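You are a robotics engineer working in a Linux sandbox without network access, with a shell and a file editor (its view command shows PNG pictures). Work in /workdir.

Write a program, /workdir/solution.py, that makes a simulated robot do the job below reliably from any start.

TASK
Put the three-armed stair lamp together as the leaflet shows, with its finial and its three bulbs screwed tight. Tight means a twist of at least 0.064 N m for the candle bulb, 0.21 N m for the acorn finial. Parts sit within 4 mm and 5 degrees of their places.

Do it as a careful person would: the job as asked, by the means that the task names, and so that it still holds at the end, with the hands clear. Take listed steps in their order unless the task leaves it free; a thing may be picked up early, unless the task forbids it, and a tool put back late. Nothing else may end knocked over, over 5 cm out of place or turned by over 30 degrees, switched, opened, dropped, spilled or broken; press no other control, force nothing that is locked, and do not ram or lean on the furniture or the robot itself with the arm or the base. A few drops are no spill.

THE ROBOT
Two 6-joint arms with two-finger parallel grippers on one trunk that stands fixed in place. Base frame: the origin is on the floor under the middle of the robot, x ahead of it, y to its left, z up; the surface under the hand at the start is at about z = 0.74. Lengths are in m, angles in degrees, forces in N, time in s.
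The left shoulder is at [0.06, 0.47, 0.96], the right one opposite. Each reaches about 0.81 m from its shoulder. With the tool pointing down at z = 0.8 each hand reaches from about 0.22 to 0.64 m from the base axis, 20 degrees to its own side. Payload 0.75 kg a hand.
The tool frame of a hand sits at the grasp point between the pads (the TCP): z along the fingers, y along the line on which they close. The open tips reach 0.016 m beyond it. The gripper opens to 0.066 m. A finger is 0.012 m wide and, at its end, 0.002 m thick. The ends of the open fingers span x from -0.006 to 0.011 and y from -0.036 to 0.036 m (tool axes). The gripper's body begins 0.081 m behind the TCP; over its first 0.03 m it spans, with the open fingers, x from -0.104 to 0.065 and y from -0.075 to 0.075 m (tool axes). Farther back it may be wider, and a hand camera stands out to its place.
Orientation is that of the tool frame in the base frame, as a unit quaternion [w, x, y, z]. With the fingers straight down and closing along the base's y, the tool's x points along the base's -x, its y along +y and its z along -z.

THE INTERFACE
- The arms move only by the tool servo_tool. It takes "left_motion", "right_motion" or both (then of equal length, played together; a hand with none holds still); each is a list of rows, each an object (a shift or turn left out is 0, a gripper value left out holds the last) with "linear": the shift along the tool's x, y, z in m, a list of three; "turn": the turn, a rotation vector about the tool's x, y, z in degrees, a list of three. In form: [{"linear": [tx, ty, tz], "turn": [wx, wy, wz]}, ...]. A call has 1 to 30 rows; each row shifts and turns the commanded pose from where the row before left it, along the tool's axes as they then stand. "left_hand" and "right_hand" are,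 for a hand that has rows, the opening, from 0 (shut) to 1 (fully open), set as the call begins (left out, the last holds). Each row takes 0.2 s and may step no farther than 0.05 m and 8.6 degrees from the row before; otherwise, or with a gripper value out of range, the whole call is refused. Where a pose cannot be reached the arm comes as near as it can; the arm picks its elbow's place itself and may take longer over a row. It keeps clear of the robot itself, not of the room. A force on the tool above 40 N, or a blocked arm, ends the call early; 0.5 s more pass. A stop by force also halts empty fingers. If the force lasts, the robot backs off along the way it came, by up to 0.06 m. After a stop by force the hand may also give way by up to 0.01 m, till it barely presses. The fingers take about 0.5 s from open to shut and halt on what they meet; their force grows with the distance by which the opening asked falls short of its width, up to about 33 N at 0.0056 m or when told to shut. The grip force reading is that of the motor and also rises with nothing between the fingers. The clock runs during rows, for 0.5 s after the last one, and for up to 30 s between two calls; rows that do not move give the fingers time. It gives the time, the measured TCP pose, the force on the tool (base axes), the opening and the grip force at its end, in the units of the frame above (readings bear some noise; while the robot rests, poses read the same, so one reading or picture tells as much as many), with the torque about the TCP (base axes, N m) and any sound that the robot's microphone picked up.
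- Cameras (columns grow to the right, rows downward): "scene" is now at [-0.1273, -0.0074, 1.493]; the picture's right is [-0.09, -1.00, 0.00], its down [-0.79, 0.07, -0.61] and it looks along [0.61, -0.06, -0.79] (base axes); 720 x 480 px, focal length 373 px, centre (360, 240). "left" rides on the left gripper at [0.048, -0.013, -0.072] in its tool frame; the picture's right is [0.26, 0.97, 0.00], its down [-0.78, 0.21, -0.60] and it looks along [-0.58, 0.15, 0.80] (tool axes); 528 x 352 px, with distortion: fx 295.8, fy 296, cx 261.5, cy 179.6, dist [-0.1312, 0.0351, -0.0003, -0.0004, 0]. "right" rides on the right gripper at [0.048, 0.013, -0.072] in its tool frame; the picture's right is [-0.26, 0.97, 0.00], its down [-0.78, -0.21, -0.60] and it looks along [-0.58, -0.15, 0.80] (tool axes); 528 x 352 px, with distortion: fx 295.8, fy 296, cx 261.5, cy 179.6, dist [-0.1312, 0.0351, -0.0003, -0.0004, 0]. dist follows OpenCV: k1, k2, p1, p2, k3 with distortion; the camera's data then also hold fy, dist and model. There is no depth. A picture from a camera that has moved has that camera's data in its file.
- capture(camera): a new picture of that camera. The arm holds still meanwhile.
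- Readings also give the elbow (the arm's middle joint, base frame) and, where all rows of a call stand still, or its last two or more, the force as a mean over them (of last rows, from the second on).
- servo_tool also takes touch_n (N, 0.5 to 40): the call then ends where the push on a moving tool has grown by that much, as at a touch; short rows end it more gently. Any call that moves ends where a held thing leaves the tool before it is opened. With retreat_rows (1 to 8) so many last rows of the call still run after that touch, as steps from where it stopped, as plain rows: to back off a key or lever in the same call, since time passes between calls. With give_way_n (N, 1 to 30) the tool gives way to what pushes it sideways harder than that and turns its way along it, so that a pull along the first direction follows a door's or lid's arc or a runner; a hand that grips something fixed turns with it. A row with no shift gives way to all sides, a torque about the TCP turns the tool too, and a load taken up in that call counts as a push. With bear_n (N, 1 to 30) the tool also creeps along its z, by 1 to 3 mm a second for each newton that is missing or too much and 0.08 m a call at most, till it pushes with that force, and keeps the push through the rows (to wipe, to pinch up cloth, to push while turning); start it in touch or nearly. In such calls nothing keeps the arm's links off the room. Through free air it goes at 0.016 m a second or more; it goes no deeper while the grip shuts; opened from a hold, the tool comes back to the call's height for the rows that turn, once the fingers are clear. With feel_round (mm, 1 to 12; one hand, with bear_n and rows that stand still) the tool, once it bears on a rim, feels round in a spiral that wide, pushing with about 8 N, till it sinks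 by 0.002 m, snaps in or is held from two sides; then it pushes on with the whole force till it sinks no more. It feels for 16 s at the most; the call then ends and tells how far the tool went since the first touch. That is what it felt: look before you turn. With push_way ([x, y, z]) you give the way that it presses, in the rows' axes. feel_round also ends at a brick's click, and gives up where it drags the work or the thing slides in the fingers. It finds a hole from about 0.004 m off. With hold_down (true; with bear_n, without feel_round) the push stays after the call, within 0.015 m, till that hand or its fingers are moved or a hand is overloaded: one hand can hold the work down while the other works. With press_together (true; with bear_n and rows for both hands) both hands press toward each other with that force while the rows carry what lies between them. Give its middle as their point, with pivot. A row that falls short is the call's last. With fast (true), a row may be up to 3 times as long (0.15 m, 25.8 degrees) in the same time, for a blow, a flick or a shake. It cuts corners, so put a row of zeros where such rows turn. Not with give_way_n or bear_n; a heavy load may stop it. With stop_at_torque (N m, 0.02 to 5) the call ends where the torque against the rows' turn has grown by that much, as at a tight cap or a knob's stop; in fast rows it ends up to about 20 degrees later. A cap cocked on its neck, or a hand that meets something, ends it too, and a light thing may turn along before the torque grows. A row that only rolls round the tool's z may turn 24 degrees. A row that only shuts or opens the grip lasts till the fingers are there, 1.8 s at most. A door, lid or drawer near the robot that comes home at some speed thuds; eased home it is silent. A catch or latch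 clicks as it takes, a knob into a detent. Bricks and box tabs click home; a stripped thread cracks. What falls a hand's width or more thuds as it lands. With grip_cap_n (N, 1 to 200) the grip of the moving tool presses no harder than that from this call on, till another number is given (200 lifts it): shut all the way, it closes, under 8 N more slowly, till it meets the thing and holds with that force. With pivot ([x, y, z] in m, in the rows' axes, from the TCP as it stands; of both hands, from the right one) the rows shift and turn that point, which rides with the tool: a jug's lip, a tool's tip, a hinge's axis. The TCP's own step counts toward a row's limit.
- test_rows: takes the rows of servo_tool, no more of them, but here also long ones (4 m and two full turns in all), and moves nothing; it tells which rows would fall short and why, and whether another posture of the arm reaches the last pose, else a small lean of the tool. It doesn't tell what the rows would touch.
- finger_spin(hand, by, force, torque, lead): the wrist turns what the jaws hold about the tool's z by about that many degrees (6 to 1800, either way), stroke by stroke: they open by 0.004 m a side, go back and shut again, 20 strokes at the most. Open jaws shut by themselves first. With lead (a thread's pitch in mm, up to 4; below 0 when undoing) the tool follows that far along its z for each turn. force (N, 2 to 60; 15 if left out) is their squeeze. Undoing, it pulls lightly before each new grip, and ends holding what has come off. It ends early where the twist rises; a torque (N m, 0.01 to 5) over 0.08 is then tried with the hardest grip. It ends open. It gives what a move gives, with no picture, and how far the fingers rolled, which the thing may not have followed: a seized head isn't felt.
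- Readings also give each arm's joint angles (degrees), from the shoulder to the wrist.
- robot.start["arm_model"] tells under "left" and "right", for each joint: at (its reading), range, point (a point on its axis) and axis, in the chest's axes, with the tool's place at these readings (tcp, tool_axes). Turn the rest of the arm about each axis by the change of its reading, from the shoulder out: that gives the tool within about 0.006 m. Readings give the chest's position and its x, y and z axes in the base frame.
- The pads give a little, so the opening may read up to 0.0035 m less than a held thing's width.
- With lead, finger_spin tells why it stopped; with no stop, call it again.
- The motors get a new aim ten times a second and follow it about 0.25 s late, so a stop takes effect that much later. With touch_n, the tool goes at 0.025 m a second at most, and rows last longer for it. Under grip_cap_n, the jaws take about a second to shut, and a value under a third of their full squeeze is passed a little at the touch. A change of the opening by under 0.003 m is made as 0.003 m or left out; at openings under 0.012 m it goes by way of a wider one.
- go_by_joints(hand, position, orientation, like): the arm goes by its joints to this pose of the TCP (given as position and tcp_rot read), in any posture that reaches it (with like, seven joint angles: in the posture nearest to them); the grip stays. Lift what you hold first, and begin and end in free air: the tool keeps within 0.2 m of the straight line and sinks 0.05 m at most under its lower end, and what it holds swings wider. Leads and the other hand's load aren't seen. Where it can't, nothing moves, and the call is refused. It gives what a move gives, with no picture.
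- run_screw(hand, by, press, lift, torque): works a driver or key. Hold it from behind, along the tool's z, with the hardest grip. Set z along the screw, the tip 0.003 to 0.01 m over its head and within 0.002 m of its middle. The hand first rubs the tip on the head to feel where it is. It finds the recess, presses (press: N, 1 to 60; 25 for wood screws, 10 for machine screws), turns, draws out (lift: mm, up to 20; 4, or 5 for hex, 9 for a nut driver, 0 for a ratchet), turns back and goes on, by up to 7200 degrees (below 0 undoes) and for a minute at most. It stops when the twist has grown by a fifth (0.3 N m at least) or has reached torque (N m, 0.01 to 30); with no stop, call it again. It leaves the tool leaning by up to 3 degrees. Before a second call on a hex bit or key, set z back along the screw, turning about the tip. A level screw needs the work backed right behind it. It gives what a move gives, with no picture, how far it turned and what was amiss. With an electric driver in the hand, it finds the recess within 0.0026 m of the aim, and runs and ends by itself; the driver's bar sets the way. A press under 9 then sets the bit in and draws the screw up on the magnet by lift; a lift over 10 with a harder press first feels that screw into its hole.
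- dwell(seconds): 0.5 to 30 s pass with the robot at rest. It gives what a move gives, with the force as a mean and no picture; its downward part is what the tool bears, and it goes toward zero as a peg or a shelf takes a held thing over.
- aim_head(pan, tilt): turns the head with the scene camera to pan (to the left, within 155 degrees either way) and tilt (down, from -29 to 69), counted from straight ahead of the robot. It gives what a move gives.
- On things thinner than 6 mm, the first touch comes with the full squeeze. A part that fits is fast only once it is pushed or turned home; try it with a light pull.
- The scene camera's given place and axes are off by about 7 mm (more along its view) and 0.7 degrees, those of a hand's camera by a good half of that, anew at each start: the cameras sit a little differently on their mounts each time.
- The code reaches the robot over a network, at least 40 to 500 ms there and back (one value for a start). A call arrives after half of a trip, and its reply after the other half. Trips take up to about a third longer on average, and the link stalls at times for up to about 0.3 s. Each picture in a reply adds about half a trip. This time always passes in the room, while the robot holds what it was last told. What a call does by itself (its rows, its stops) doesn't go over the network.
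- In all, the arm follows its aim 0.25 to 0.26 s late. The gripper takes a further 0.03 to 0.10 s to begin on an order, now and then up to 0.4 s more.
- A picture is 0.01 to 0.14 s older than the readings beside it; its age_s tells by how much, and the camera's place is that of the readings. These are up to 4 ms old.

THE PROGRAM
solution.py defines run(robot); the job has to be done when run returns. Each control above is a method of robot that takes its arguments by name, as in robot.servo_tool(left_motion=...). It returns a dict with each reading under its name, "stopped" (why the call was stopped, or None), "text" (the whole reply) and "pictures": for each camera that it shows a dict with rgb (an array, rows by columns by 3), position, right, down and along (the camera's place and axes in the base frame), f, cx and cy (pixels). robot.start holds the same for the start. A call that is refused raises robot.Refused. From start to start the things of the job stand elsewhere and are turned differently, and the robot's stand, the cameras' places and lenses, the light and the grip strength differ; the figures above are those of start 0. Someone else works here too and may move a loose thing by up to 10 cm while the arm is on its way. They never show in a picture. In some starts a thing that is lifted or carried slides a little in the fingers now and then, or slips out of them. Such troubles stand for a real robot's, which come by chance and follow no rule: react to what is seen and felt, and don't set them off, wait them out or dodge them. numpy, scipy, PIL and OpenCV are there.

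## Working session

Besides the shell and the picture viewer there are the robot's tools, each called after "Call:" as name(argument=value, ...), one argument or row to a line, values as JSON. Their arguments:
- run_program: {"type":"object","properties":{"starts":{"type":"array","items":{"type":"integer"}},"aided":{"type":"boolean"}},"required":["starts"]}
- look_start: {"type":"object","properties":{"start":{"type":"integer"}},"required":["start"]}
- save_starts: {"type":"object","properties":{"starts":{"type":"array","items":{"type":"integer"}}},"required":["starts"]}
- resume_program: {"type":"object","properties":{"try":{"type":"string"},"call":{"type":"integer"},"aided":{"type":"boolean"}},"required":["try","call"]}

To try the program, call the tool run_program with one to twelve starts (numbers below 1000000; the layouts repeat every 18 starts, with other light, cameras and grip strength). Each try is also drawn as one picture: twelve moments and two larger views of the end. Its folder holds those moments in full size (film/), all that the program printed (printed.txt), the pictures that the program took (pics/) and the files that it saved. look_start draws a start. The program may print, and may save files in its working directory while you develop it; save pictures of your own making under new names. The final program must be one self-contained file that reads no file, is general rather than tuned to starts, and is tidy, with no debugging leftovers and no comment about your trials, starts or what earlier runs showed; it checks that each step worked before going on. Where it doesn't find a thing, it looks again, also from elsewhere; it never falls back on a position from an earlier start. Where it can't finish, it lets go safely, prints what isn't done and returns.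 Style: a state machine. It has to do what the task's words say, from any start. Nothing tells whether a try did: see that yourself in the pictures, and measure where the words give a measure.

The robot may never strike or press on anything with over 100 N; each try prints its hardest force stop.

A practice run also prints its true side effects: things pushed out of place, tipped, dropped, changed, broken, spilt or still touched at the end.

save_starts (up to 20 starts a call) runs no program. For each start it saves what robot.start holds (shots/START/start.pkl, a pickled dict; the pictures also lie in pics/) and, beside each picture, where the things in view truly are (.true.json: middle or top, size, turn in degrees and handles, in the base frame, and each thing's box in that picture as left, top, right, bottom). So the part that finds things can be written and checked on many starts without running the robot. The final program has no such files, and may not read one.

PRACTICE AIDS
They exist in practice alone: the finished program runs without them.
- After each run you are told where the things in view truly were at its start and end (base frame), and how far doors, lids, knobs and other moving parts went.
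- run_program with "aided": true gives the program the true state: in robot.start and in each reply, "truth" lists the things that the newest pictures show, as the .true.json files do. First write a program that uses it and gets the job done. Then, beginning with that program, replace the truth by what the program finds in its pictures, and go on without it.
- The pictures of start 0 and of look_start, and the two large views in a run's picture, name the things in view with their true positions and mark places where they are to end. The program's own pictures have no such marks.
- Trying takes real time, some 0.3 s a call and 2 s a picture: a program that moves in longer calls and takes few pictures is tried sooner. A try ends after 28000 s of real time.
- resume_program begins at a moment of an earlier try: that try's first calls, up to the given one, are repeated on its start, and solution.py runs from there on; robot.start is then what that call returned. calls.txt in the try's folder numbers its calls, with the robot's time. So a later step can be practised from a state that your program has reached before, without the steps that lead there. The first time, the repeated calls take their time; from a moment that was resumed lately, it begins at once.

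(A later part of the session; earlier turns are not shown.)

```bash
cd /workdir && ls && wc -l src/*
```

```text
build.sh
dev
exp
pics
runs
shots
solution.py
src
start0
tmp
   163 src/a_math.py
    63 src/b_arm.py
   237 src/c_solid.py
   173 src/d_parts.py
   305 src/e_view.py
   170 src/f_belief.py
   256 src/g_hand.py
   335 src/h_world.py
   115 src/i_find.py
   321 src/j_plan.py
   514 src/k_carry.py
   296 src/l_job.py
  2948 total
```

```bash
cd /workdir && cat src/l_job.py
```

```text
# ---------------------------------------------------------------- the job

class Assembly:
    """The job as a state machine: each state is a method that gives the next state, or None at the end."""

    STEPS = ('arm', 'cover', 'column', 'finial', 'bulb', 'shade')
    HEAD_AIMS = ((0, 50), (15, 55), (-15, 55))
    MOST_SETBACKS, MOST_STATES = 40, 700

    def __init__(self, robot):
        self.world = World(robot)
        self.foot = self.world.all('foot')[0]
        self.parts = [thing for thing in self.world.things if thing.kind.is_part]
        self.thing = self.move = self.grasp = self.setting = self.targets = None
        self.site, self.sweep_points = None, []
        self.setbacks = self.surveys = self.slides = 0
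        self.reviewed = False

    def run(self, state):
        for _ in range(self.MOST_STATES):
            try:
                say('STATE', state.__name__)
                state = state()
            except Trouble as trouble:
                say('TROUBLE', trouble)
                print(f'Setback: {trouble}.')
                self.setbacks += 1
                state = self.recover if self.setbacks < self.MOST_SETBACKS + 8 else None
            if state is None:
                break
        self.finish()

    # -- what is done

    @staticmethod
    def is_set(thing):
        """Whether a part stands in the lamp well enough to be fastened, or to be left as it is."""
        if not thing.in_lamp:
            return False
        seat, kind = thing.seat, thing.kind
        error, slant = seat.error(thing), lean(inv(seat.T) @ thing.T)
        if kind.torque:
            return not thing.spins_idly and (thing.turns > 0.5 or (error[2] < kind.thread + 3 * MM and slant < 20 * DEG))
        if kind.name == 'arm':
            return error[2] < seat.depth - 2.5 * MM and norm(error[:2]) < 4.5 * MM and slant < 8 * DEG
        return error[2] < 3.5 * MM and norm(error[:2]) < 4 * MM and slant < 5 * DEG

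    def goals(self, thing):
        """The free places in the lamp for a part; those far from it come first, while the way there is open."""
        places = [place for place in free_places(self.world, thing) if place.in_lamp]
        apart = [norm(place.T[:2, 3] - thing.T[:2, 3]) for place in places]
        for place, distance in zip(places, apart):
            place.cost = 15 * (max(apart) - distance) * (thing.kind.name != 'arm')
        return places

    def stopovers(self, thing, rests=None):
        return stopovers(self.world, thing, rests)

    # -- states that look

    def get_ready(self):
        for hand in self.world.hands:
            hand.jump(PARKED)
        self.survey()
        return self.calibrate

    def calibrate(self):
        """Lets each hand's camera see its own fingers and the table, which shows how the arm's readings err."""
        world = self.world
        for hand in world.hands:
            hand.set_opening(FULL_OPENING)
            for x, y, yaw, pitch in ((0.3, 0.3, -0.5, 0), (0.36, 0.16, -0.9, 0.2)):
                world.travel(hand, hand.postures(shift(x, y * hand.side, 1.0) @ tool_facing(yaw * hand.side, pitch))[0])
                world.find_fingers(hand, world.picture(hand))
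                world.look(hand)
            world.park(hand)
        return self.choose_job

    def survey(self):
        """Looks from the head, with the arms out of the way, for all that is missing."""
        world = self.world
        for hand in world.hands:
            world.park(hand)
        pan, tilt = self.HEAD_AIMS[self.surveys % len(self.HEAD_AIMS)]
        world.call('aim_head', pan=pan, tilt=tilt)
        view = world.look()
        if world.table_sides is None:
            world.find_table(view)
        self.surveys += 1
        search = Search(world, view)
        for thing in world.things:
            if not thing.known:
                search.find(thing, 0.45)
        lost = [thing for thing in self.parts if not thing.known]
        if not lost:
            return self.choose_job
        points = [np.array([x, y, TABLE_Z]) for x in (0.3, 0.46, 0.62) for y in np.arange(-0.5, 0.51, 0.2)]
        self.sweep_points = sorted(points, key=lambda point: norm(point - lost[0].middle))
        self.sweep_points[:0] = [(*thing.middle[:2], TABLE_Z) for thing in lost if thing.middle[2] > 0.5]
        return self.sweep

    def sweep(self):
        """Looks over the table with the hands' cameras, a stretch at a time, for the parts that are still missing."""
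        lost = [thing for thing in self.parts if not thing.known]
        if not lost:
            return self.choose_job
        if not self.sweep_points:
            self.world.mirages = []
            self.setbacks += 8
            raise Trouble(f'the {lost[0].kind.name} is nowhere to be seen')
        point = np.array(self.sweep_points.pop(0))
        hand = self.world.go_and_see(point)
        if hand:
            search = Search(self.world, self.world.look(hand))
            for thing in lost:
                search.find(thing, 0.55, point, 0.2)
        return self.sweep

    def inspect(self):
        """Makes sure from close by that a thing is there, and how it lies."""
        world, thing = self.world, self.thing
        where = thing.middle
        for attempt in range(2):
            hand = world.go_and_see(where, [thing], vary=attempt + thing.troubles)
            if hand is None:
                break
            thing.known = thing.seat is not None or not thing.kind.is_part
            view = world.look(hand, [thing])
            thing.known = bool(view.outcome.get(thing))
            if thing.known or any(Search(world, view).find(thing, 0.55, where, radius) for radius in (0.08, 0.2)):
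                thing.checked = norm(thing.middle - where) < 0.05
                find_seat(world, thing)
                return self.choose_job
        thing.known, thing.checked, thing.seat = False, False, None
        world.mirages.append((thing.kind.name, where))
        return self.survey

    # -- states that decide

    def choose_job(self):
        world = self.world
        if self.setbacks >= self.MOST_SETBACKS:
            return None
        if not all(thing.known for thing in self.parts):
            return self.survey
        doubtful = [thing for thing in world.known() if thing.doubtful]
        if doubtful:
            self.thing = min(doubtful, key=lambda thing: min(norm(thing.middle - h.T[:3, 3]) for h in world.hands))
            return self.inspect
        world.reserved, world.to_come = [], []
        if not any(thing.in_lamp for thing in self.parts):
            site = self.site = Site(world, 4 * 2 ** self.slides, self.site)
            say('site', site.place.T[:2, 3] / MM, 'cost', site.cost, site.reached, [t.kind.name for t in site.in_the_way])
            world.reserved, world.to_come = site.room, site.lamp
            if site.in_the_way:
                return self.pick(site.in_the_way, self.stopovers)
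            if not site.reached:
                return self.pick([self.foot], lambda foot: [site.place])
            world.to_come = []
        for name in self.STEPS:
            undone = [thing for thing in world.all(name) if not (thing.done and thing.in_lamp)]
            for self.thing in filter(self.is_set, undone):
                return self.fasten
            if undone:
                return self.pick(undone, self.goals)
        return None if self.reviewed else self.review

    def plan(self, things, goals_of):
        """Chooses the easiest of these things and the first move toward its goals; tells whether there is one."""
        plans = [(*first_move(self.world, thing, goals_of(thing)), thing) for thing in things]
        cost, self.move, self.thing = min(plans, key=lambda plan: plan[0] + 3 * plan[2].troubles)
        return np.isfinite(cost)

    def pick(self, things, goals_of):
        return self.take if self.plan(things, goals_of) else self.make_room

    def make_room(self):
        """Has a part moved that keeps the hands from a thing; failing that, the thing is to be raked."""
        thing, in_the_way = self.thing, blockers(self.world, self.thing)
        self.world.reserved = self.world.reserved + [(self.world.free_room, shift(*thing.middle[:2], TABLE_Z))]
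        if in_the_way and self.plan(in_the_way, self.stopovers):
            return self.take
        self.thing = thing
        return self.rake

    def review(self):
        """Has the outer parts of the finished lamp looked at once more."""
        self.reviewed = True
        for thing in self.world.all('shade') + self.world.all('finial'):
            thing.checked, thing.done = False, thing.kind.torque > 0
        return self.choose_job

    # -- states that act

    def take(self):
        self.grasp = Grasp(self.world, self.thing, self.move.source, self.move.grasp)
        self.grasp.approach()
        self.grasp.close()
        self.targets = [self.move.target.place]
        if self.thing is self.foot:
            return self.slide_foot
        self.grasp.lift()
        return self.set_down

    def rake(self):
        world, thing = self.world, self.thing
        thing.checked = False
        if thing is self.foot or thing.seat:
            raise Trouble(f'there is no way to move the {thing.kind.name}')
        thing.troubles += 1
        Rake(world, thing).push()
        return self.choose_job

    def slide_foot(self):
        self.slides += 1
        self.grasp.drag(self.targets[0])
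        self.grasp.release()
        return self.choose_job

    def set_down(self):
        self.setting = Setting(self.grasp, self.targets)
        self.setting.arrive()
        self.setting.enter()
        self.setting.lower()
        return self.let_go

    def let_go(self):
        self.grasp.release(self.setting.place.parent)
        if self.setting.place.in_lamp and not self.is_set(self.thing):
            raise Trouble(f'the {self.thing.kind.name} does not sit in its place')
        self.world.look()
        return self.choose_job

    def fasten(self):
        """Pushes an arm home or screws a part tight; the other parts only rest in their seats."""
        kind = self.thing.kind
        if kind.torque or kind.name == 'arm':
            self.grasp = (Screwing if kind.torque else Pushing)(self.world, self.thing)
            self.grasp.approach()
            self.grasp.fasten()
        if kind.name in ('cover', 'column'):
            self.thing.take_seat(shift(z=self.thing.seat.error(self.thing)[2]))
        if kind.name == 'finial':
            for thing in self.parts:
                if thing.kind.name in ('arm', 'cover', 'column'):
                    thing.take_seat()
        self.thing.done = True
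        return self.choose_job

    # -- states that mend

    def recover(self):
        """Gets the hands into free air; a thing that is still held is put down where it can be taken anew."""
        self.world.call('dwell', seconds=0.5)
        if self.thing:
            self.thing.troubles += 1
        grasp = self.grasp
        if grasp and grasp.hand.load:
            if grasp.holds() and grasp.thing is not self.foot:
                return self.put_aside
            grasp.give_up()
        if grasp and not grasp.over:
            grasp.withdraw()
        return self.choose_job

    def put_aside(self):
        """Tries the intended place once more, then a stopover, then any way of laying the thing on the table."""
        grasp, thing = self.grasp, self.grasp.thing
        grasp.rescues += 1
        if grasp.rescues > 5:
            grasp.abandon()
            return self.choose_job
        grasp.rise()
        if grasp.rescues > 3:
            self.targets = self.stopovers(thing, [resting(thing.shape, -thing.local[2, :3])] + thing.kind.rests)
        elif grasp.rescues > 1:
            self.targets = self.stopovers(thing) + [grasp.source]
        return self.set_down

    def finish(self):
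        """Leaves nothing in the hands, takes them away, and tells what is not done."""
        for hand in self.world.hands:
            for step in (self.grasp.abandon if hand.load else None, lambda: self.world.park(hand)):
                try:
                    step and step()
                except Trouble as trouble:
                    print(f'Setback: {trouble}.')
        undone = [thing.kind.name for thing in self.parts if thing is not self.foot and not thing.done]
        print('Not done: ' + ', '.join(undone) + '.' if undone else 'The lamp is together.')


def run(robot):
    job = Assembly(robot)
    job.run(job.get_ready)
```

```bash
cd /workdir && cat src/k_carry.py
```

```text
# ---------------------------------------------------------------- handling one thing

class Grasp:
    """One hand's hold on one thing, from the approach to the release."""

    def __init__(self, world, thing, source, row):
        self.world, self.thing, self.kind, self.hand = world, thing, thing.kind, source.hand
        self.source, self.q = source.place, source.q[row]
        self.relation = inv(thing.T) @ source.tools[row]
        self.row, self.width, self.point = row, thing.kind.width[row], thing.kind.points[row]
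        self.opening, self.held, self.rescues, self.over = thing.kind.opening[row], 0.0, 0, True
        say('take', self.kind.name, world.things.index(thing), self.hand.name, 'pitch', self.kind.pitch[row] / DEG, 'yaw', self.kind.yaw[row] / DEG, 'cost', source.cost[row], self.q / DEG)

    def tool(self, back=0.0):
        return self.thing.T @ backed(self.relation, back)

    def drawn_back(self, tool, distance):
        return tool @ inv(self.relation) @ backed(self.relation, distance)

    def see(self, *more):
        return self.world.look(self.hand, [*more, self.thing]).outcome.get(self.thing)

    def approach(self):
        world, hand, thing = self.world, self.hand, self.thing
        world.park(world.other(hand))
        hand.set_opening(self.opening)
        world.travel(hand, hand.posture_near(self.tool(STANDOFF), self.q))
        for back, pace in ((26 * MM, 20 * MM), (0, 6 * MM)):
            view = world.look(hand, [thing])
            if back and thing.may_lie_otherwise and Search(world, view, [thing]).revise(thing):
                raise Trouble(f'the {self.kind.name} lies otherwise than it seemed')
            seen = view.outcome.get(thing)
            if seen is False or (seen is None and back and not view.outcome.get(thing.parent)):
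                thing.checked = False
                raise Trouble(f'the {self.kind.name} is not where it was')
            self.over = False
            hand.glide(self.tool(back), pace)
        hand.settle(self.tool(), within=1 * MM, tries=3)
        say('settled', untwist(inv(self.tool()) @ hand.T) / ([DEG] * 3 + [MM] * 3))

    def shut(self):
        self.hand.set_opening(0, self.kind.squeeze)
        self.held = self.hand.opening
        say('grip', self.hand.opening / MM, self.width / MM)
        if not -5.5 * MM < self.hand.opening - self.width < 2 * MM:
            self.thing.checked = False
            raise Trouble(f'the fingers did not close on the {self.kind.name} as they should')

    def close(self):
        """Takes hold of the thing, which the fingers bring into their middle, and a block square to their pads."""
        hand, thing = self.hand, self.thing
        thing.pass_to(hand)
        try:
            self.shut()
        except Trouble:
            thing.pass_to(self.source.parent)
            raise
        hand.load = thing
        thing.grip, thing.seat, thing.done, thing.turns = self.point, None, False, 0
        point, across = apply(thing.T, self.point), hand.T[:3, 1]
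        frame = pose(hand.T[:3, :3], point)
        thing.loosen((2, 0.7, 2), (0.3, 2, 0.3), frame)
        flats = thing.T[:3, 1] * np.sign(thing.T[:3, 1] @ across)
        square = turned(thing.T, swing(flats, across), point) if thing.held_firmly else thing.T
        centred = moved(square, -apply(inv(hand.T), point)[1] * across)
        thing.pull(centred, 0.03 if thing.held_firmly else 1e3, (1e3, 0.2, 1e3), frame, hand)

    def watch(self, pivot, *more):
        """Measures the thing in the hand, where it may have turned by about this many degrees."""
        thing = self.thing
        if thing.held_firmly:
            thing.loosen(0, 0.1 * pivot * UP, thing.T)
        else:
            frame = pose(self.hand.T[:3, :3], apply(thing.T, self.point))
            thing.loosen(pivot * np.array([0.3, 1, 0.3]), 0.1 * pivot, frame)
        if not (self.see(*more) or (thing.held_firmly and self.holds()) or self.see(*more)):
            raise Trouble(f'the {self.kind.name} does not show in the fingers as it should')

    def lift(self):
        self.hand.glide(moved(self.hand.T, self.source.clear_height * UP), 8 * MM, free=False)
        self.hand.learn_sag()
        self.watch(1)
        say('in hand', untwist(self.relation @ self.thing.local) / ([DEG] * 3 + [MM] * 3), 'sag', self.hand.sag / DEG)

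    def drag(self, place):
        """Slides the thing over the table to a place; the growing lag of the arm supplies the force."""
        hand, thing = self.hand, self.thing
        sag, height = hand.sag, hand.T[2, 3]
        for _ in range(16):
            way = (place.T[:3, 3] - thing.T[:3, 3]) * (1, 1, 0)
            say('drag', way / MM, heading(thing.T[:3, 0]) / DEG, force(hand))
            if norm(way) < 6 * MM:
                break
            goal = moved(hand.T, unit(way) * min(norm(way), 35 * MM) + (height + 1 * MM - hand.T[2, 3]) * UP)
            hand.glide(goal, 5 * MM, free=False)
            hand.learn_sag()
            thing.loosen(2, 1, shift(*hand.T[:3, 3]))
            self.see()
        hand.sag = sag

    def holds(self):
        return self.hand.opening > self.held - 4 * MM

    def rise(self):
        """Takes the held thing straight up until it is clear of all else, as far as the arm can."""
        hand, thing, room = self.hand, self.thing, -1
        for _ in range(6):
            before, room = room, self.world.load_clearance(thing, thing.T[None], self.world.obstacles(but=[thing]))[0]
            higher = moved(hand.T, 20 * MM * UP)
            if room > 15 * MM or 4 * MM < room < before + 2 * MM or not within_limits(hand.posture_near(higher, hand.q)):
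                break
            hand.glide(higher, 5 * MM, free=False)
        hand.learn_sag()

    def give_up(self, parent=None):
        """From now on the thing does not go with the hand."""
        thing = self.thing
        thing.pass_to(parent)
        self.hand.load = thing.grip = None
        thing.checked = False
        thing.loosen(1.5, 1.5, thing.level_frame)
        if thing.kind.name == 'foot':
            level = shift(*thing.T[:2, 3], TABLE_Z) @ rz(heading(thing.T[:3, 0]))
            thing.pull(level, (0.1, 0.1, 1e3), (1e3, 1e3, 0.1), shift(*thing.T[:3, 3]))

    def withdraw(self):
        """Opens the fingers and backs away along them."""
        self.hand.set_opening(self.opening)
        self.over = True
        self.hand.glide(self.drawn_back(self.hand.T, STANDOFF), 10 * MM)

    def release(self, parent=None):
        thing = self.thing
        self.hand.relax()
        self.hand.set_opening(self.width + 3 * MM)
        self.give_up(parent)
        self.withdraw()
        thing.checked = bool(self.see())
        find_seat(self.world, thing)
        say('released', thing.checked, thing.seat and (inv(thing.seat.T) @ thing.T)[:3, 3] / MM, lean(thing.T) / DEG, truth_near(thing))

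    def abandon(self):
        """Lowers the thing until it meets what is below it, and lets go."""
        hand, thing = self.hand, self.thing
        for _ in range(30):
            room = self.world.load_clearance(thing, thing.T[None], self.world.obstacles(but=[thing]))[0]
            if room < 1.5 * MM or not self.holds():
                break
            hand.glide(moved(hand.frames(hand.rest)[-1], -room * UP), 5 * MM, free=False)
        self.release()


class Fastening(Grasp):
    """Work on a part that stands in its seat, with the easiest of the grasps for which a price is given."""

    def __init__(self, world, thing, height, price):
        self.seat, self.height = thing.seat, height
        place = Place(self.seat.local @ shift(z=height), self.seat.parent)
        options = [Access(world, hand, thing, place, world.obstacles(but=[thing])) for hand in world.hands]
        access = min(options, key=lambda option: (option.cost + price(option)).min())
        cost = access.cost + price(access)
        if not np.isfinite(cost.min()):
            raise Trouble(f'no hand reaches the {thing.kind.name} in its seat')
        super().__init__(world, thing, access, np.argmin(cost))
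        self.facing = access.tools[np.argmin(cost)]


class Pushing(Fastening):
    """The shut fingertips on the block of a lamp arm that stands part way in its pocket."""

    TIP, BLOCK_TOP = np.array([7, 0, 16]) * MM, np.array([-89, 0, -29.9]) * MM
    DROOP = shift(1.4 * MM, 0, -1.6 * MM) @ ry(2 * DEG)

    def __init__(self, world, thing):
        super().__init__(world, thing, HALF_IN + 3 * MM, lambda _: np.where(on_block(thing.kind.grasps), 0, np.inf))
        self.opening, self.height = 0.0, max(self.seat.error(thing)[2], HALF_IN) + 6 * MM

    def top(self, height):
        return apply(self.seat.T, self.BLOCK_TOP + height * UP)

    def tool(self, back=0.0):
        return pose(self.facing[:3, :3], self.top(self.height + back)) @ shift(*-self.TIP)

    def fasten(self):
        for goal in (self.height - 12 * MM, -4 * MM, -10 * MM):
            self.hand.slide_to(self.TIP, self.top(goal), 2.5 * MM, False)
        rest = (apply(self.hand.T, self.TIP) - self.top(0))[2]
        say('pushed', (apply(self.hand.T, self.TIP) - self.top(0)) / MM, force(self.hand), truth_near(self.thing))
        self.hand.slide_to(self.TIP, self.top(25 * MM), 8 * MM, False)
        self.thing.checked = False
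        if not -4 * MM < rest < 4.5 * MM:
            self.thing.loosen(2, (2, 2, 6), self.thing.level_frame)
            raise Trouble('the arm does not go home in its pocket')
        self.thing.take_seat(self.DROOP)
        self.withdraw()


class Screwing(Fastening):
    """A hold from straight above on a part that stands on its thread."""

    DEPTH, SWING, STIFF = 6 * MM, 143 * DEG, 0.1

    def __init__(self, world, thing):
        def price(access):
            wound = np.nan_to_num(access.hand.side * access.q[:, 5] - self.SWING) / (60 * DEG)
            return np.where(thing.kind.pitch == 0, wound ** 2, np.inf)

        super().__init__(world, thing, self.thread_left(thing), price)

    @staticmethod
    def thread_left(thing):
        return max(thing.kind.thread - thing.turns * thing.kind.lead * MM, 0)

    def tool(self, back=0.0):
        grip = apply(self.seat.T, (self.thread_left(self.thing) + self.point[2]) * UP)
        return shift(*grip + (self.DEPTH + back) * UP) @ rz(heading(self.facing[:3, 1]) - np.pi / 2) @ TOOL_DOWN

    def turn(self, angle, sink, torque, pace):
        """Turns the held part; tells whether that was ended by a twist of this size."""
        hand, thing, start = self.hand, self.thing, self.hand.unrolled
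        try:
            hand.roll(angle, sink, pace, stop_at_torque=torque)
        except Trouble as stop:
            say('stop', stop, (start - hand.unrolled) / DEG, hand.twist)
            if not self.holds():
                raise
            return True
        finally:
            thing.turns = max(thing.turns + (start - hand.unrolled) / (2 * np.pi), 0)
        return False

    def stroke(self, way):
        """Sets the open hand anew and turns the part in (1) or out (-1).

        Tells whether it met a stop, and whether it then withstood more than the twist that is asked for.
        """
        hand, thing, kind = self.hand, self.thing, self.kind
        hand.roll(hand.unrolled - way * self.SWING)
        self.facing = hand.T
        self.see(self.seat.parent)
        hand.settle(self.tool(), within=1 * MM, tries=3)
        say('start', (inv(self.tool()) @ hand.T)[:3, 3] / MM, self.seat.error(thing) / MM, hand.q / DEG)
        self.shut()
        turns = way * self.SWING / np.pi
        stopped = tight = self.turn(turns * 2 * np.pi, (turns * kind.lead + 0.7) * MM, self.STIFF, 8.2 * DEG)
        if stopped and way > 0:
            hand.relax()
            tight = self.turn(30 * DEG, 0.3 * MM, max(1.15 * kind.torque, self.STIFF), 3 * DEG)
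        say('stroke', thing.turns, stopped, tight, hand.twist, force(hand), truth_near(thing))
        hand.set_opening(self.opening)
        thing.take_seat(shift(z=self.thread_left(thing)))
        return stopped, tight

    def is_down(self):
        """Whether the part has had its turns, or else is seen to be at the end of its thread."""
        if self.thread_left(self.thing) < 0.2 * self.kind.thread:
            return True
        self.thing.loosen(0, 4 * UP, self.thing.T)
        return self.see(self.seat.parent) and self.seat.error(self.thing)[2] < 1.5 * MM

    def fasten(self):
        """Turns until the part is down and tight, or keeps slipping there in the hardest grip.

        Where it binds on the way, it is turned back a stroke.
        """
        stops = 0
        for _ in range(20):
            if self.thing.spins_idly:
                break
            stopped, tight = self.stroke(1)
            stops = stops + 1 if stopped else 0
            if tight or stops >= 4:
                if self.is_down():
                    self.thing.turns = self.kind.thread / (self.kind.lead * MM)
                    self.thing.take_seat()
                    return self.withdraw()
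                stops = 0
                self.stroke(-1)
        raise Trouble(f'the {self.kind.name} does not take its thread')


class Rake:
    """Brings a thing that no grasp suits to where one does: it is pinched askew, or pushed, over the table."""

    STROKE, NARROW, TIP = 70 * MM, 16 * MM, np.array([3, 0, 16]) * MM

    def __init__(self, world, thing):
        self.world, self.thing, self.obstacles = world, thing, world.obstacles(but=[thing])
        options = []
        for way in rz(np.arange(12) * np.pi / 6)[:, :3, 0]:
            track = np.array([moved(thing.T, part * self.STROKE * way + 3 * MM * UP) for part in (0.3, 0.6, 1, 1.4)])
            if world.load_clearance(thing, track, self.obstacles).min() > 0 and world.on_table(track[-1, :2, 3]) > 0.06:
                then = easiest(world, thing, Place(moved(thing.T, self.STROKE * way)), self.obstacles + world.to_come)
                options += [(cost + min(then.cost[then.best], 20) + world.rng.uniform(0, min(thing.troubles, 4)), *rest)
                            for hand in world.hands for lead in (0, 12 * MM, 30 * MM)
                            for cost, *rest in [self.stroke(hand, way, lead)]]
        cost, self.hand, self.q, self.path, self.opening = min(options, key=lambda o: o[0], default=[np.inf] * 5)
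        if not np.isfinite(cost):
            raise Trouble(f'there is no way to move the {thing.kind.name}')

    def stroke(self, hand, way, lead):
        """The best stroke that begins so far behind the thing, or astride it.

        Gives its cost, the hand, its first posture, its path and the opening.
        """
        thing, opening = self.thing, self.NARROW if lead else FULL_OPENING
        behind = ((apply(thing.T, thing.shape.skin) - thing.middle) @ way).min()
        edge = thing.middle + behind * way if lead else apply(thing.T, thing.kind.points[0])
        edge[2] = TABLE_Z + 8 * MM
        start, end = edge - lead * way, edge + self.STROKE * way
        tips = (start + STANDOFF * UP, start, end, end - min(lead, 15 * MM) * way + STANDOFF * UP)
        facings = tool_facing(*np.mgrid[0:360:11.25, -60:61:7.5].reshape(2, -1) * DEG) @ shift(*-self.TIP)
        paths = np.array([shift(*tip) @ facings for tip in tips])
        q = hand.postures(paths)[:, :, 0]
        cost = np.where(np.abs(q - q[0]).max((0, 2)) < 45 * DEG, strain(q).max(0), np.inf)
        cost += 4 * np.abs(facings[:, :3, 1] @ way) + 4 * (1 + facings[:, 2, 2]) + 4 * (lead > 0)
        for stage in range(3):
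            live = np.flatnonzero(np.isfinite(cost))
            obstacles = self.obstacles + [(thing.shape, thing.T)] * (stage < 2)
            room = self.world.clearance(hand, q[stage, live], opening, obstacles, 8 * MM, others=False)
            cost[live] += np.where(room > 2 * MM, (8 * MM - room) / (3 * MM), np.inf)
        best = np.argmin(cost)
        return cost[best], hand, q[0, best], paths[:, best], opening

    def push(self):
        world, hand, thing = self.world, self.hand, self.thing
        _, start, end, away = self.path
        say('rake', thing.kind.name, hand.name, self.opening / MM, (end - start)[:3, 3] / MM, self.q / DEG)
        world.park(world.other(hand))
        hand.set_opening(self.opening)
        world.travel(hand, self.q)
        world.look(hand, [thing])
        hand.glide(start, 6 * MM)
        hand.settle(start, self.TIP, 1.5 * MM, 2)
        thing.checked = False
        thing.put(moved(thing.T, self.STROKE * unit((end - start)[:3, 3])))
        thing.loosen(10, 10, thing.level_frame)
        if self.opening > self.NARROW:
            hand.set_opening(0)
        hand.glide(end, 4 * MM, free=False)
        hand.set_opening(self.opening)
        hand.glide(away, 6 * MM, free=False)


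class Setting:
    """Brings a held thing to the best of some places and sets it in. Heights count from where it is to end."""

    def __init__(self, grasp, places):
        self.grasp, self.world, self.hand, self.thing = grasp, grasp.world, grasp.hand, grasp.thing
        held = inv(self.thing.local)[None]
        if self.thing.kind.is_round:
            held = rz(np.arange(YAWS) * 2 * np.pi / YAWS + np.pi / 2 - heading(held[0, :3, 1])) @ held
        obstacles = self.world.obstacles(but=[self.thing])
        options = [Access(self.world, self.hand, self.thing, place, obstacles, held, grasp.row) for place in places]
        access = min(options, key=lambda a: a.cost[a.best] + a.place.cost, default=None)
        if access is None or not access.open:
            raise Trouble(f'the {self.thing.kind.name} cannot be set down as it is held')
        self.place, self.q, self.tilt = access.place, access.q[access.best], np.zeros(3)
        self.end = self.thing.kind.thread * self.place.in_lamp
        self.spin = (inv(self.place.T) @ access.tools[access.best] @ self.thing.local)[:3, :3]
        say('put', self.thing.kind.name, 'on', self.place.parent and self.place.parent.kind.name, self.place.T[:3, 3] / MM, 'cost', access.cost[access.best], self.q / DEG)

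    @property
    def peg(self):
        return apply(self.thing.local, self.place.peg)

    def spot(self, height, aside=(0, 0)):
        return apply(self.place.T, self.place.peg + (*aside, 0)) + height * UP

    def tool(self, height, aside=(0, 0)):
        R = self.place.T[:3, :3] @ exp(self.tilt) @ self.spin
        return pose(R, self.spot(height, aside)) @ shift(*-self.place.peg) @ inv(self.thing.local)

    @property
    def off(self):
        """How far the peg lies beside its way in."""
        d = apply(self.thing.T, self.place.peg) - self.spot(0)
        return (self.place.T[:3, :3].T @ (d - d[2] * UP))[:2]

    @property
    def height(self):
        return (apply(self.thing.T, self.place.peg) - self.spot(0))[2]

    def watch(self, pivot):
        self.grasp.watch(pivot, *filter(None, [self.place.parent]))
        self.say('seen')

    def arrive(self):
        self.world.travel(self.hand, self.hand.posture_near(self.tool(self.place.clear_height), self.q))
        self.watch(1)
        if self.place.parent and self.place.parent.misses:
            raise Trouble(f'the {self.place.parent.kind.name} is not where it was')

    def hover(self, height, aside=(0, 0), within=0.8 * MM):
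        """Comes down in short steps, each of which also mends the sideways error."""
        hand = self.hand
        q = hand.posture_near(self.tool(height - 6 * MM, aside), hand.q)
        if not within_limits(q) or self.world.clearance(hand, q[None], hand.opening,
                                                        self.world.obstacles(but=[self.thing]))[0] < 0:
            raise Trouble(f'no room to set the {self.thing.kind.name} in as it is held')
        if self.place.depth > height + 10 * MM:
            hand.settle(self.tool(self.place.depth + 8 * MM), self.peg, 2 * MM, 3)
            hand.slide_to(self.peg, self.spot(height + 10 * MM), 8 * MM)
        hand.settle(self.tool(height + 10 * MM, aside), self.peg, 3 * MM, 3)
        self.watch(0.5)
        hand.settle(self.tool(height + 8 * MM, aside), self.peg, 4 * MM, 2)
        for _ in range(7):
            if self.height < height + 1 * MM and norm(self.off - aside) < within:
                break
            hand.slide_to(self.peg, self.spot(max(height, self.height - 3 * MM), aside), free=False)
            if hand.effort > 1.8:
                break
            hand.learn_sag()
        self.say('hover')

    def press(self, height, aside=(0, 0)):
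        self.hand.slide_to(self.peg, self.spot(height, aside), 2.5 * MM, False)
        self.say('pressed')

    def wiggle(self, start, end, radius, rock=0.0):
        """Circles while it presses from one height to another, and rocks by so many degrees."""
        poses = []
        for k in range(1, 25):
            size, angle = min(1, k / 3, (24 - k) / 6), k * np.pi / 4
            self.tilt = size * rock * DEG * np.array([0.4 * np.cos(0.75 * angle), np.sin(0.75 * angle), 0])
            aside = size * radius * np.array([np.cos(angle), np.sin(angle)])
            poses.append(self.tool(start + (end - start) * min(1, k / 18), aside))
        self.hand.follow(poses, False)
        self.say('wiggled')

    def bear(self, poses, forces):
        """Goes through poses while the peg pushes with forces that are given along the place's axes."""
        self.hand.follow(poses, False, [self.hand.give(self.peg, self.place.T[:3, :3] @ force) for force in forces])
        self.say('borne')

    def draw_into_corner(self):
        """Pushes the dipped corner toward both walls, then toward each in turn, so that it does not stick on one."""
        parts = np.linspace(0.25, 1, 4)
        self.bear([self.tool(self.height, (1 - part) * self.off) for part in parts],
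                  [(-2 * part, 2 * part, -3.5) for part in parts])
        shares = np.tile([1, 1, 0.5, 0, 0, 0.5], 2)
        self.bear([self.tool(self.height, self.off)] * len(shares),
                  [(-5.5 * share, 5.5 * (1 - share), -3.5) for share in shares])

    def straighten(self, dither):
        """Rights a block whose corner is in the pocket, pressing it into that corner and turning it to and fro."""
        first, height, aside, poses, forces = self.tilt, self.height, self.off, [], []
        for k in range(1, 19):
            self.tilt = max(1 - k / 12, 0) * first + dither * np.sin(k * np.pi / 3) * (k > 6) * UP
            poses.append(self.tool(height - np.interp(k, (0, 6, 18), (0, 1, 5)) * MM, aside))
            sideways = np.interp(k, (0, 12, 18), (3.5, 2.5, 0))
            forces.append((-sideways, sideways, -np.interp(k, (0, 18), (3.5, 6))))
        self.bear(poses, forces)

    def enter_corner_first(self, attempt):
        """A square block finds its pocket tilted: one corner dips in and is drawn into the pocket's corner."""
        depth, inside = self.place.depth, np.array([3, -3]) * MM
        self.tilt = CORNER_FIRST * (1, 0.8)[attempt % 2]
        self.hover(depth + 3 * MM, inside, 1.5 * MM)
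        self.press(depth - 3.5 * MM, inside)
        self.draw_into_corner()
        self.straighten(min(attempt, 1.5) * DEG)
        return self.height < depth - 4 * MM

    def enter_straight(self, attempt):
        """A round part is pressed on where it seems to belong, later a little beside that, and circled till it sinks."""
        gate = self.place.gate
        inside = gate - min(3 * MM, (gate - self.end) / 2)
        aside = self.world.rng.normal(0, min(attempt, 2) * 0.5 * MM, 2)
        self.hover(gate + 2 * MM, aside)
        self.press(gate - 4 * MM, aside)
        self.watch(2)
        if self.height > inside:
            self.wiggle(self.height - 2 * MM, self.height - 3 * MM, (2.5 + 0.5 * attempt) * MM)
            self.watch(2)
        return self.height < inside

    def enter(self):
        if self.place.depth == 0:
            self.hover(5 * MM, within=3 * MM)
            return
        for attempt in range(4):
            if (self.enter_corner_first if self.place.snug else self.enter_straight)(attempt):
                return
            self.hand.relax()
            self.hand.glide(moved(self.hand.T, 15 * MM * UP), 5 * MM, free=False)
            self.hand.learn_sag()
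            self.place.parent.loosen(0.5 * UP, 1 - UP, self.place.parent.level_frame)
            self.watch(2)
        raise Trouble(f'the {self.thing.kind.name} does not find its way in')

    def lower(self):
        """Presses on lightly until the thing is down or goes no farther; a block only until it is half in."""
        if self.place.snug:
            self.press(HALF_IN - 3 * MM)
            self.wiggle(self.height - 2 * MM, HALF_IN - 4 * MM, 1 * MM, 1.5)
            return self.watch(3)
        stuck = 0
        for _ in range(20):
            before = self.height
            step = 7 if before < 16 * MM or before > self.place.gate - 18 * MM else 14
            goal = max(before - step * MM, self.end - 3 * MM)
            self.press(goal)
            if self.height < self.end + 1 * MM:
                break
            if self.height > max(goal + 3 * MM, self.end + 2.5 * MM) and self.place.depth:
                self.wiggle(self.height - 1 * MM, self.height - 4 * MM, (2 + 0.5 * stuck) * MM)
                self.watch(1)
            stuck = stuck + 1 if self.height > before - 1 * MM else 0
            if stuck >= (1 if self.height < 2.5 * MM or self.thing.kind.torque else 3):
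                break
        self.watch(1)
```

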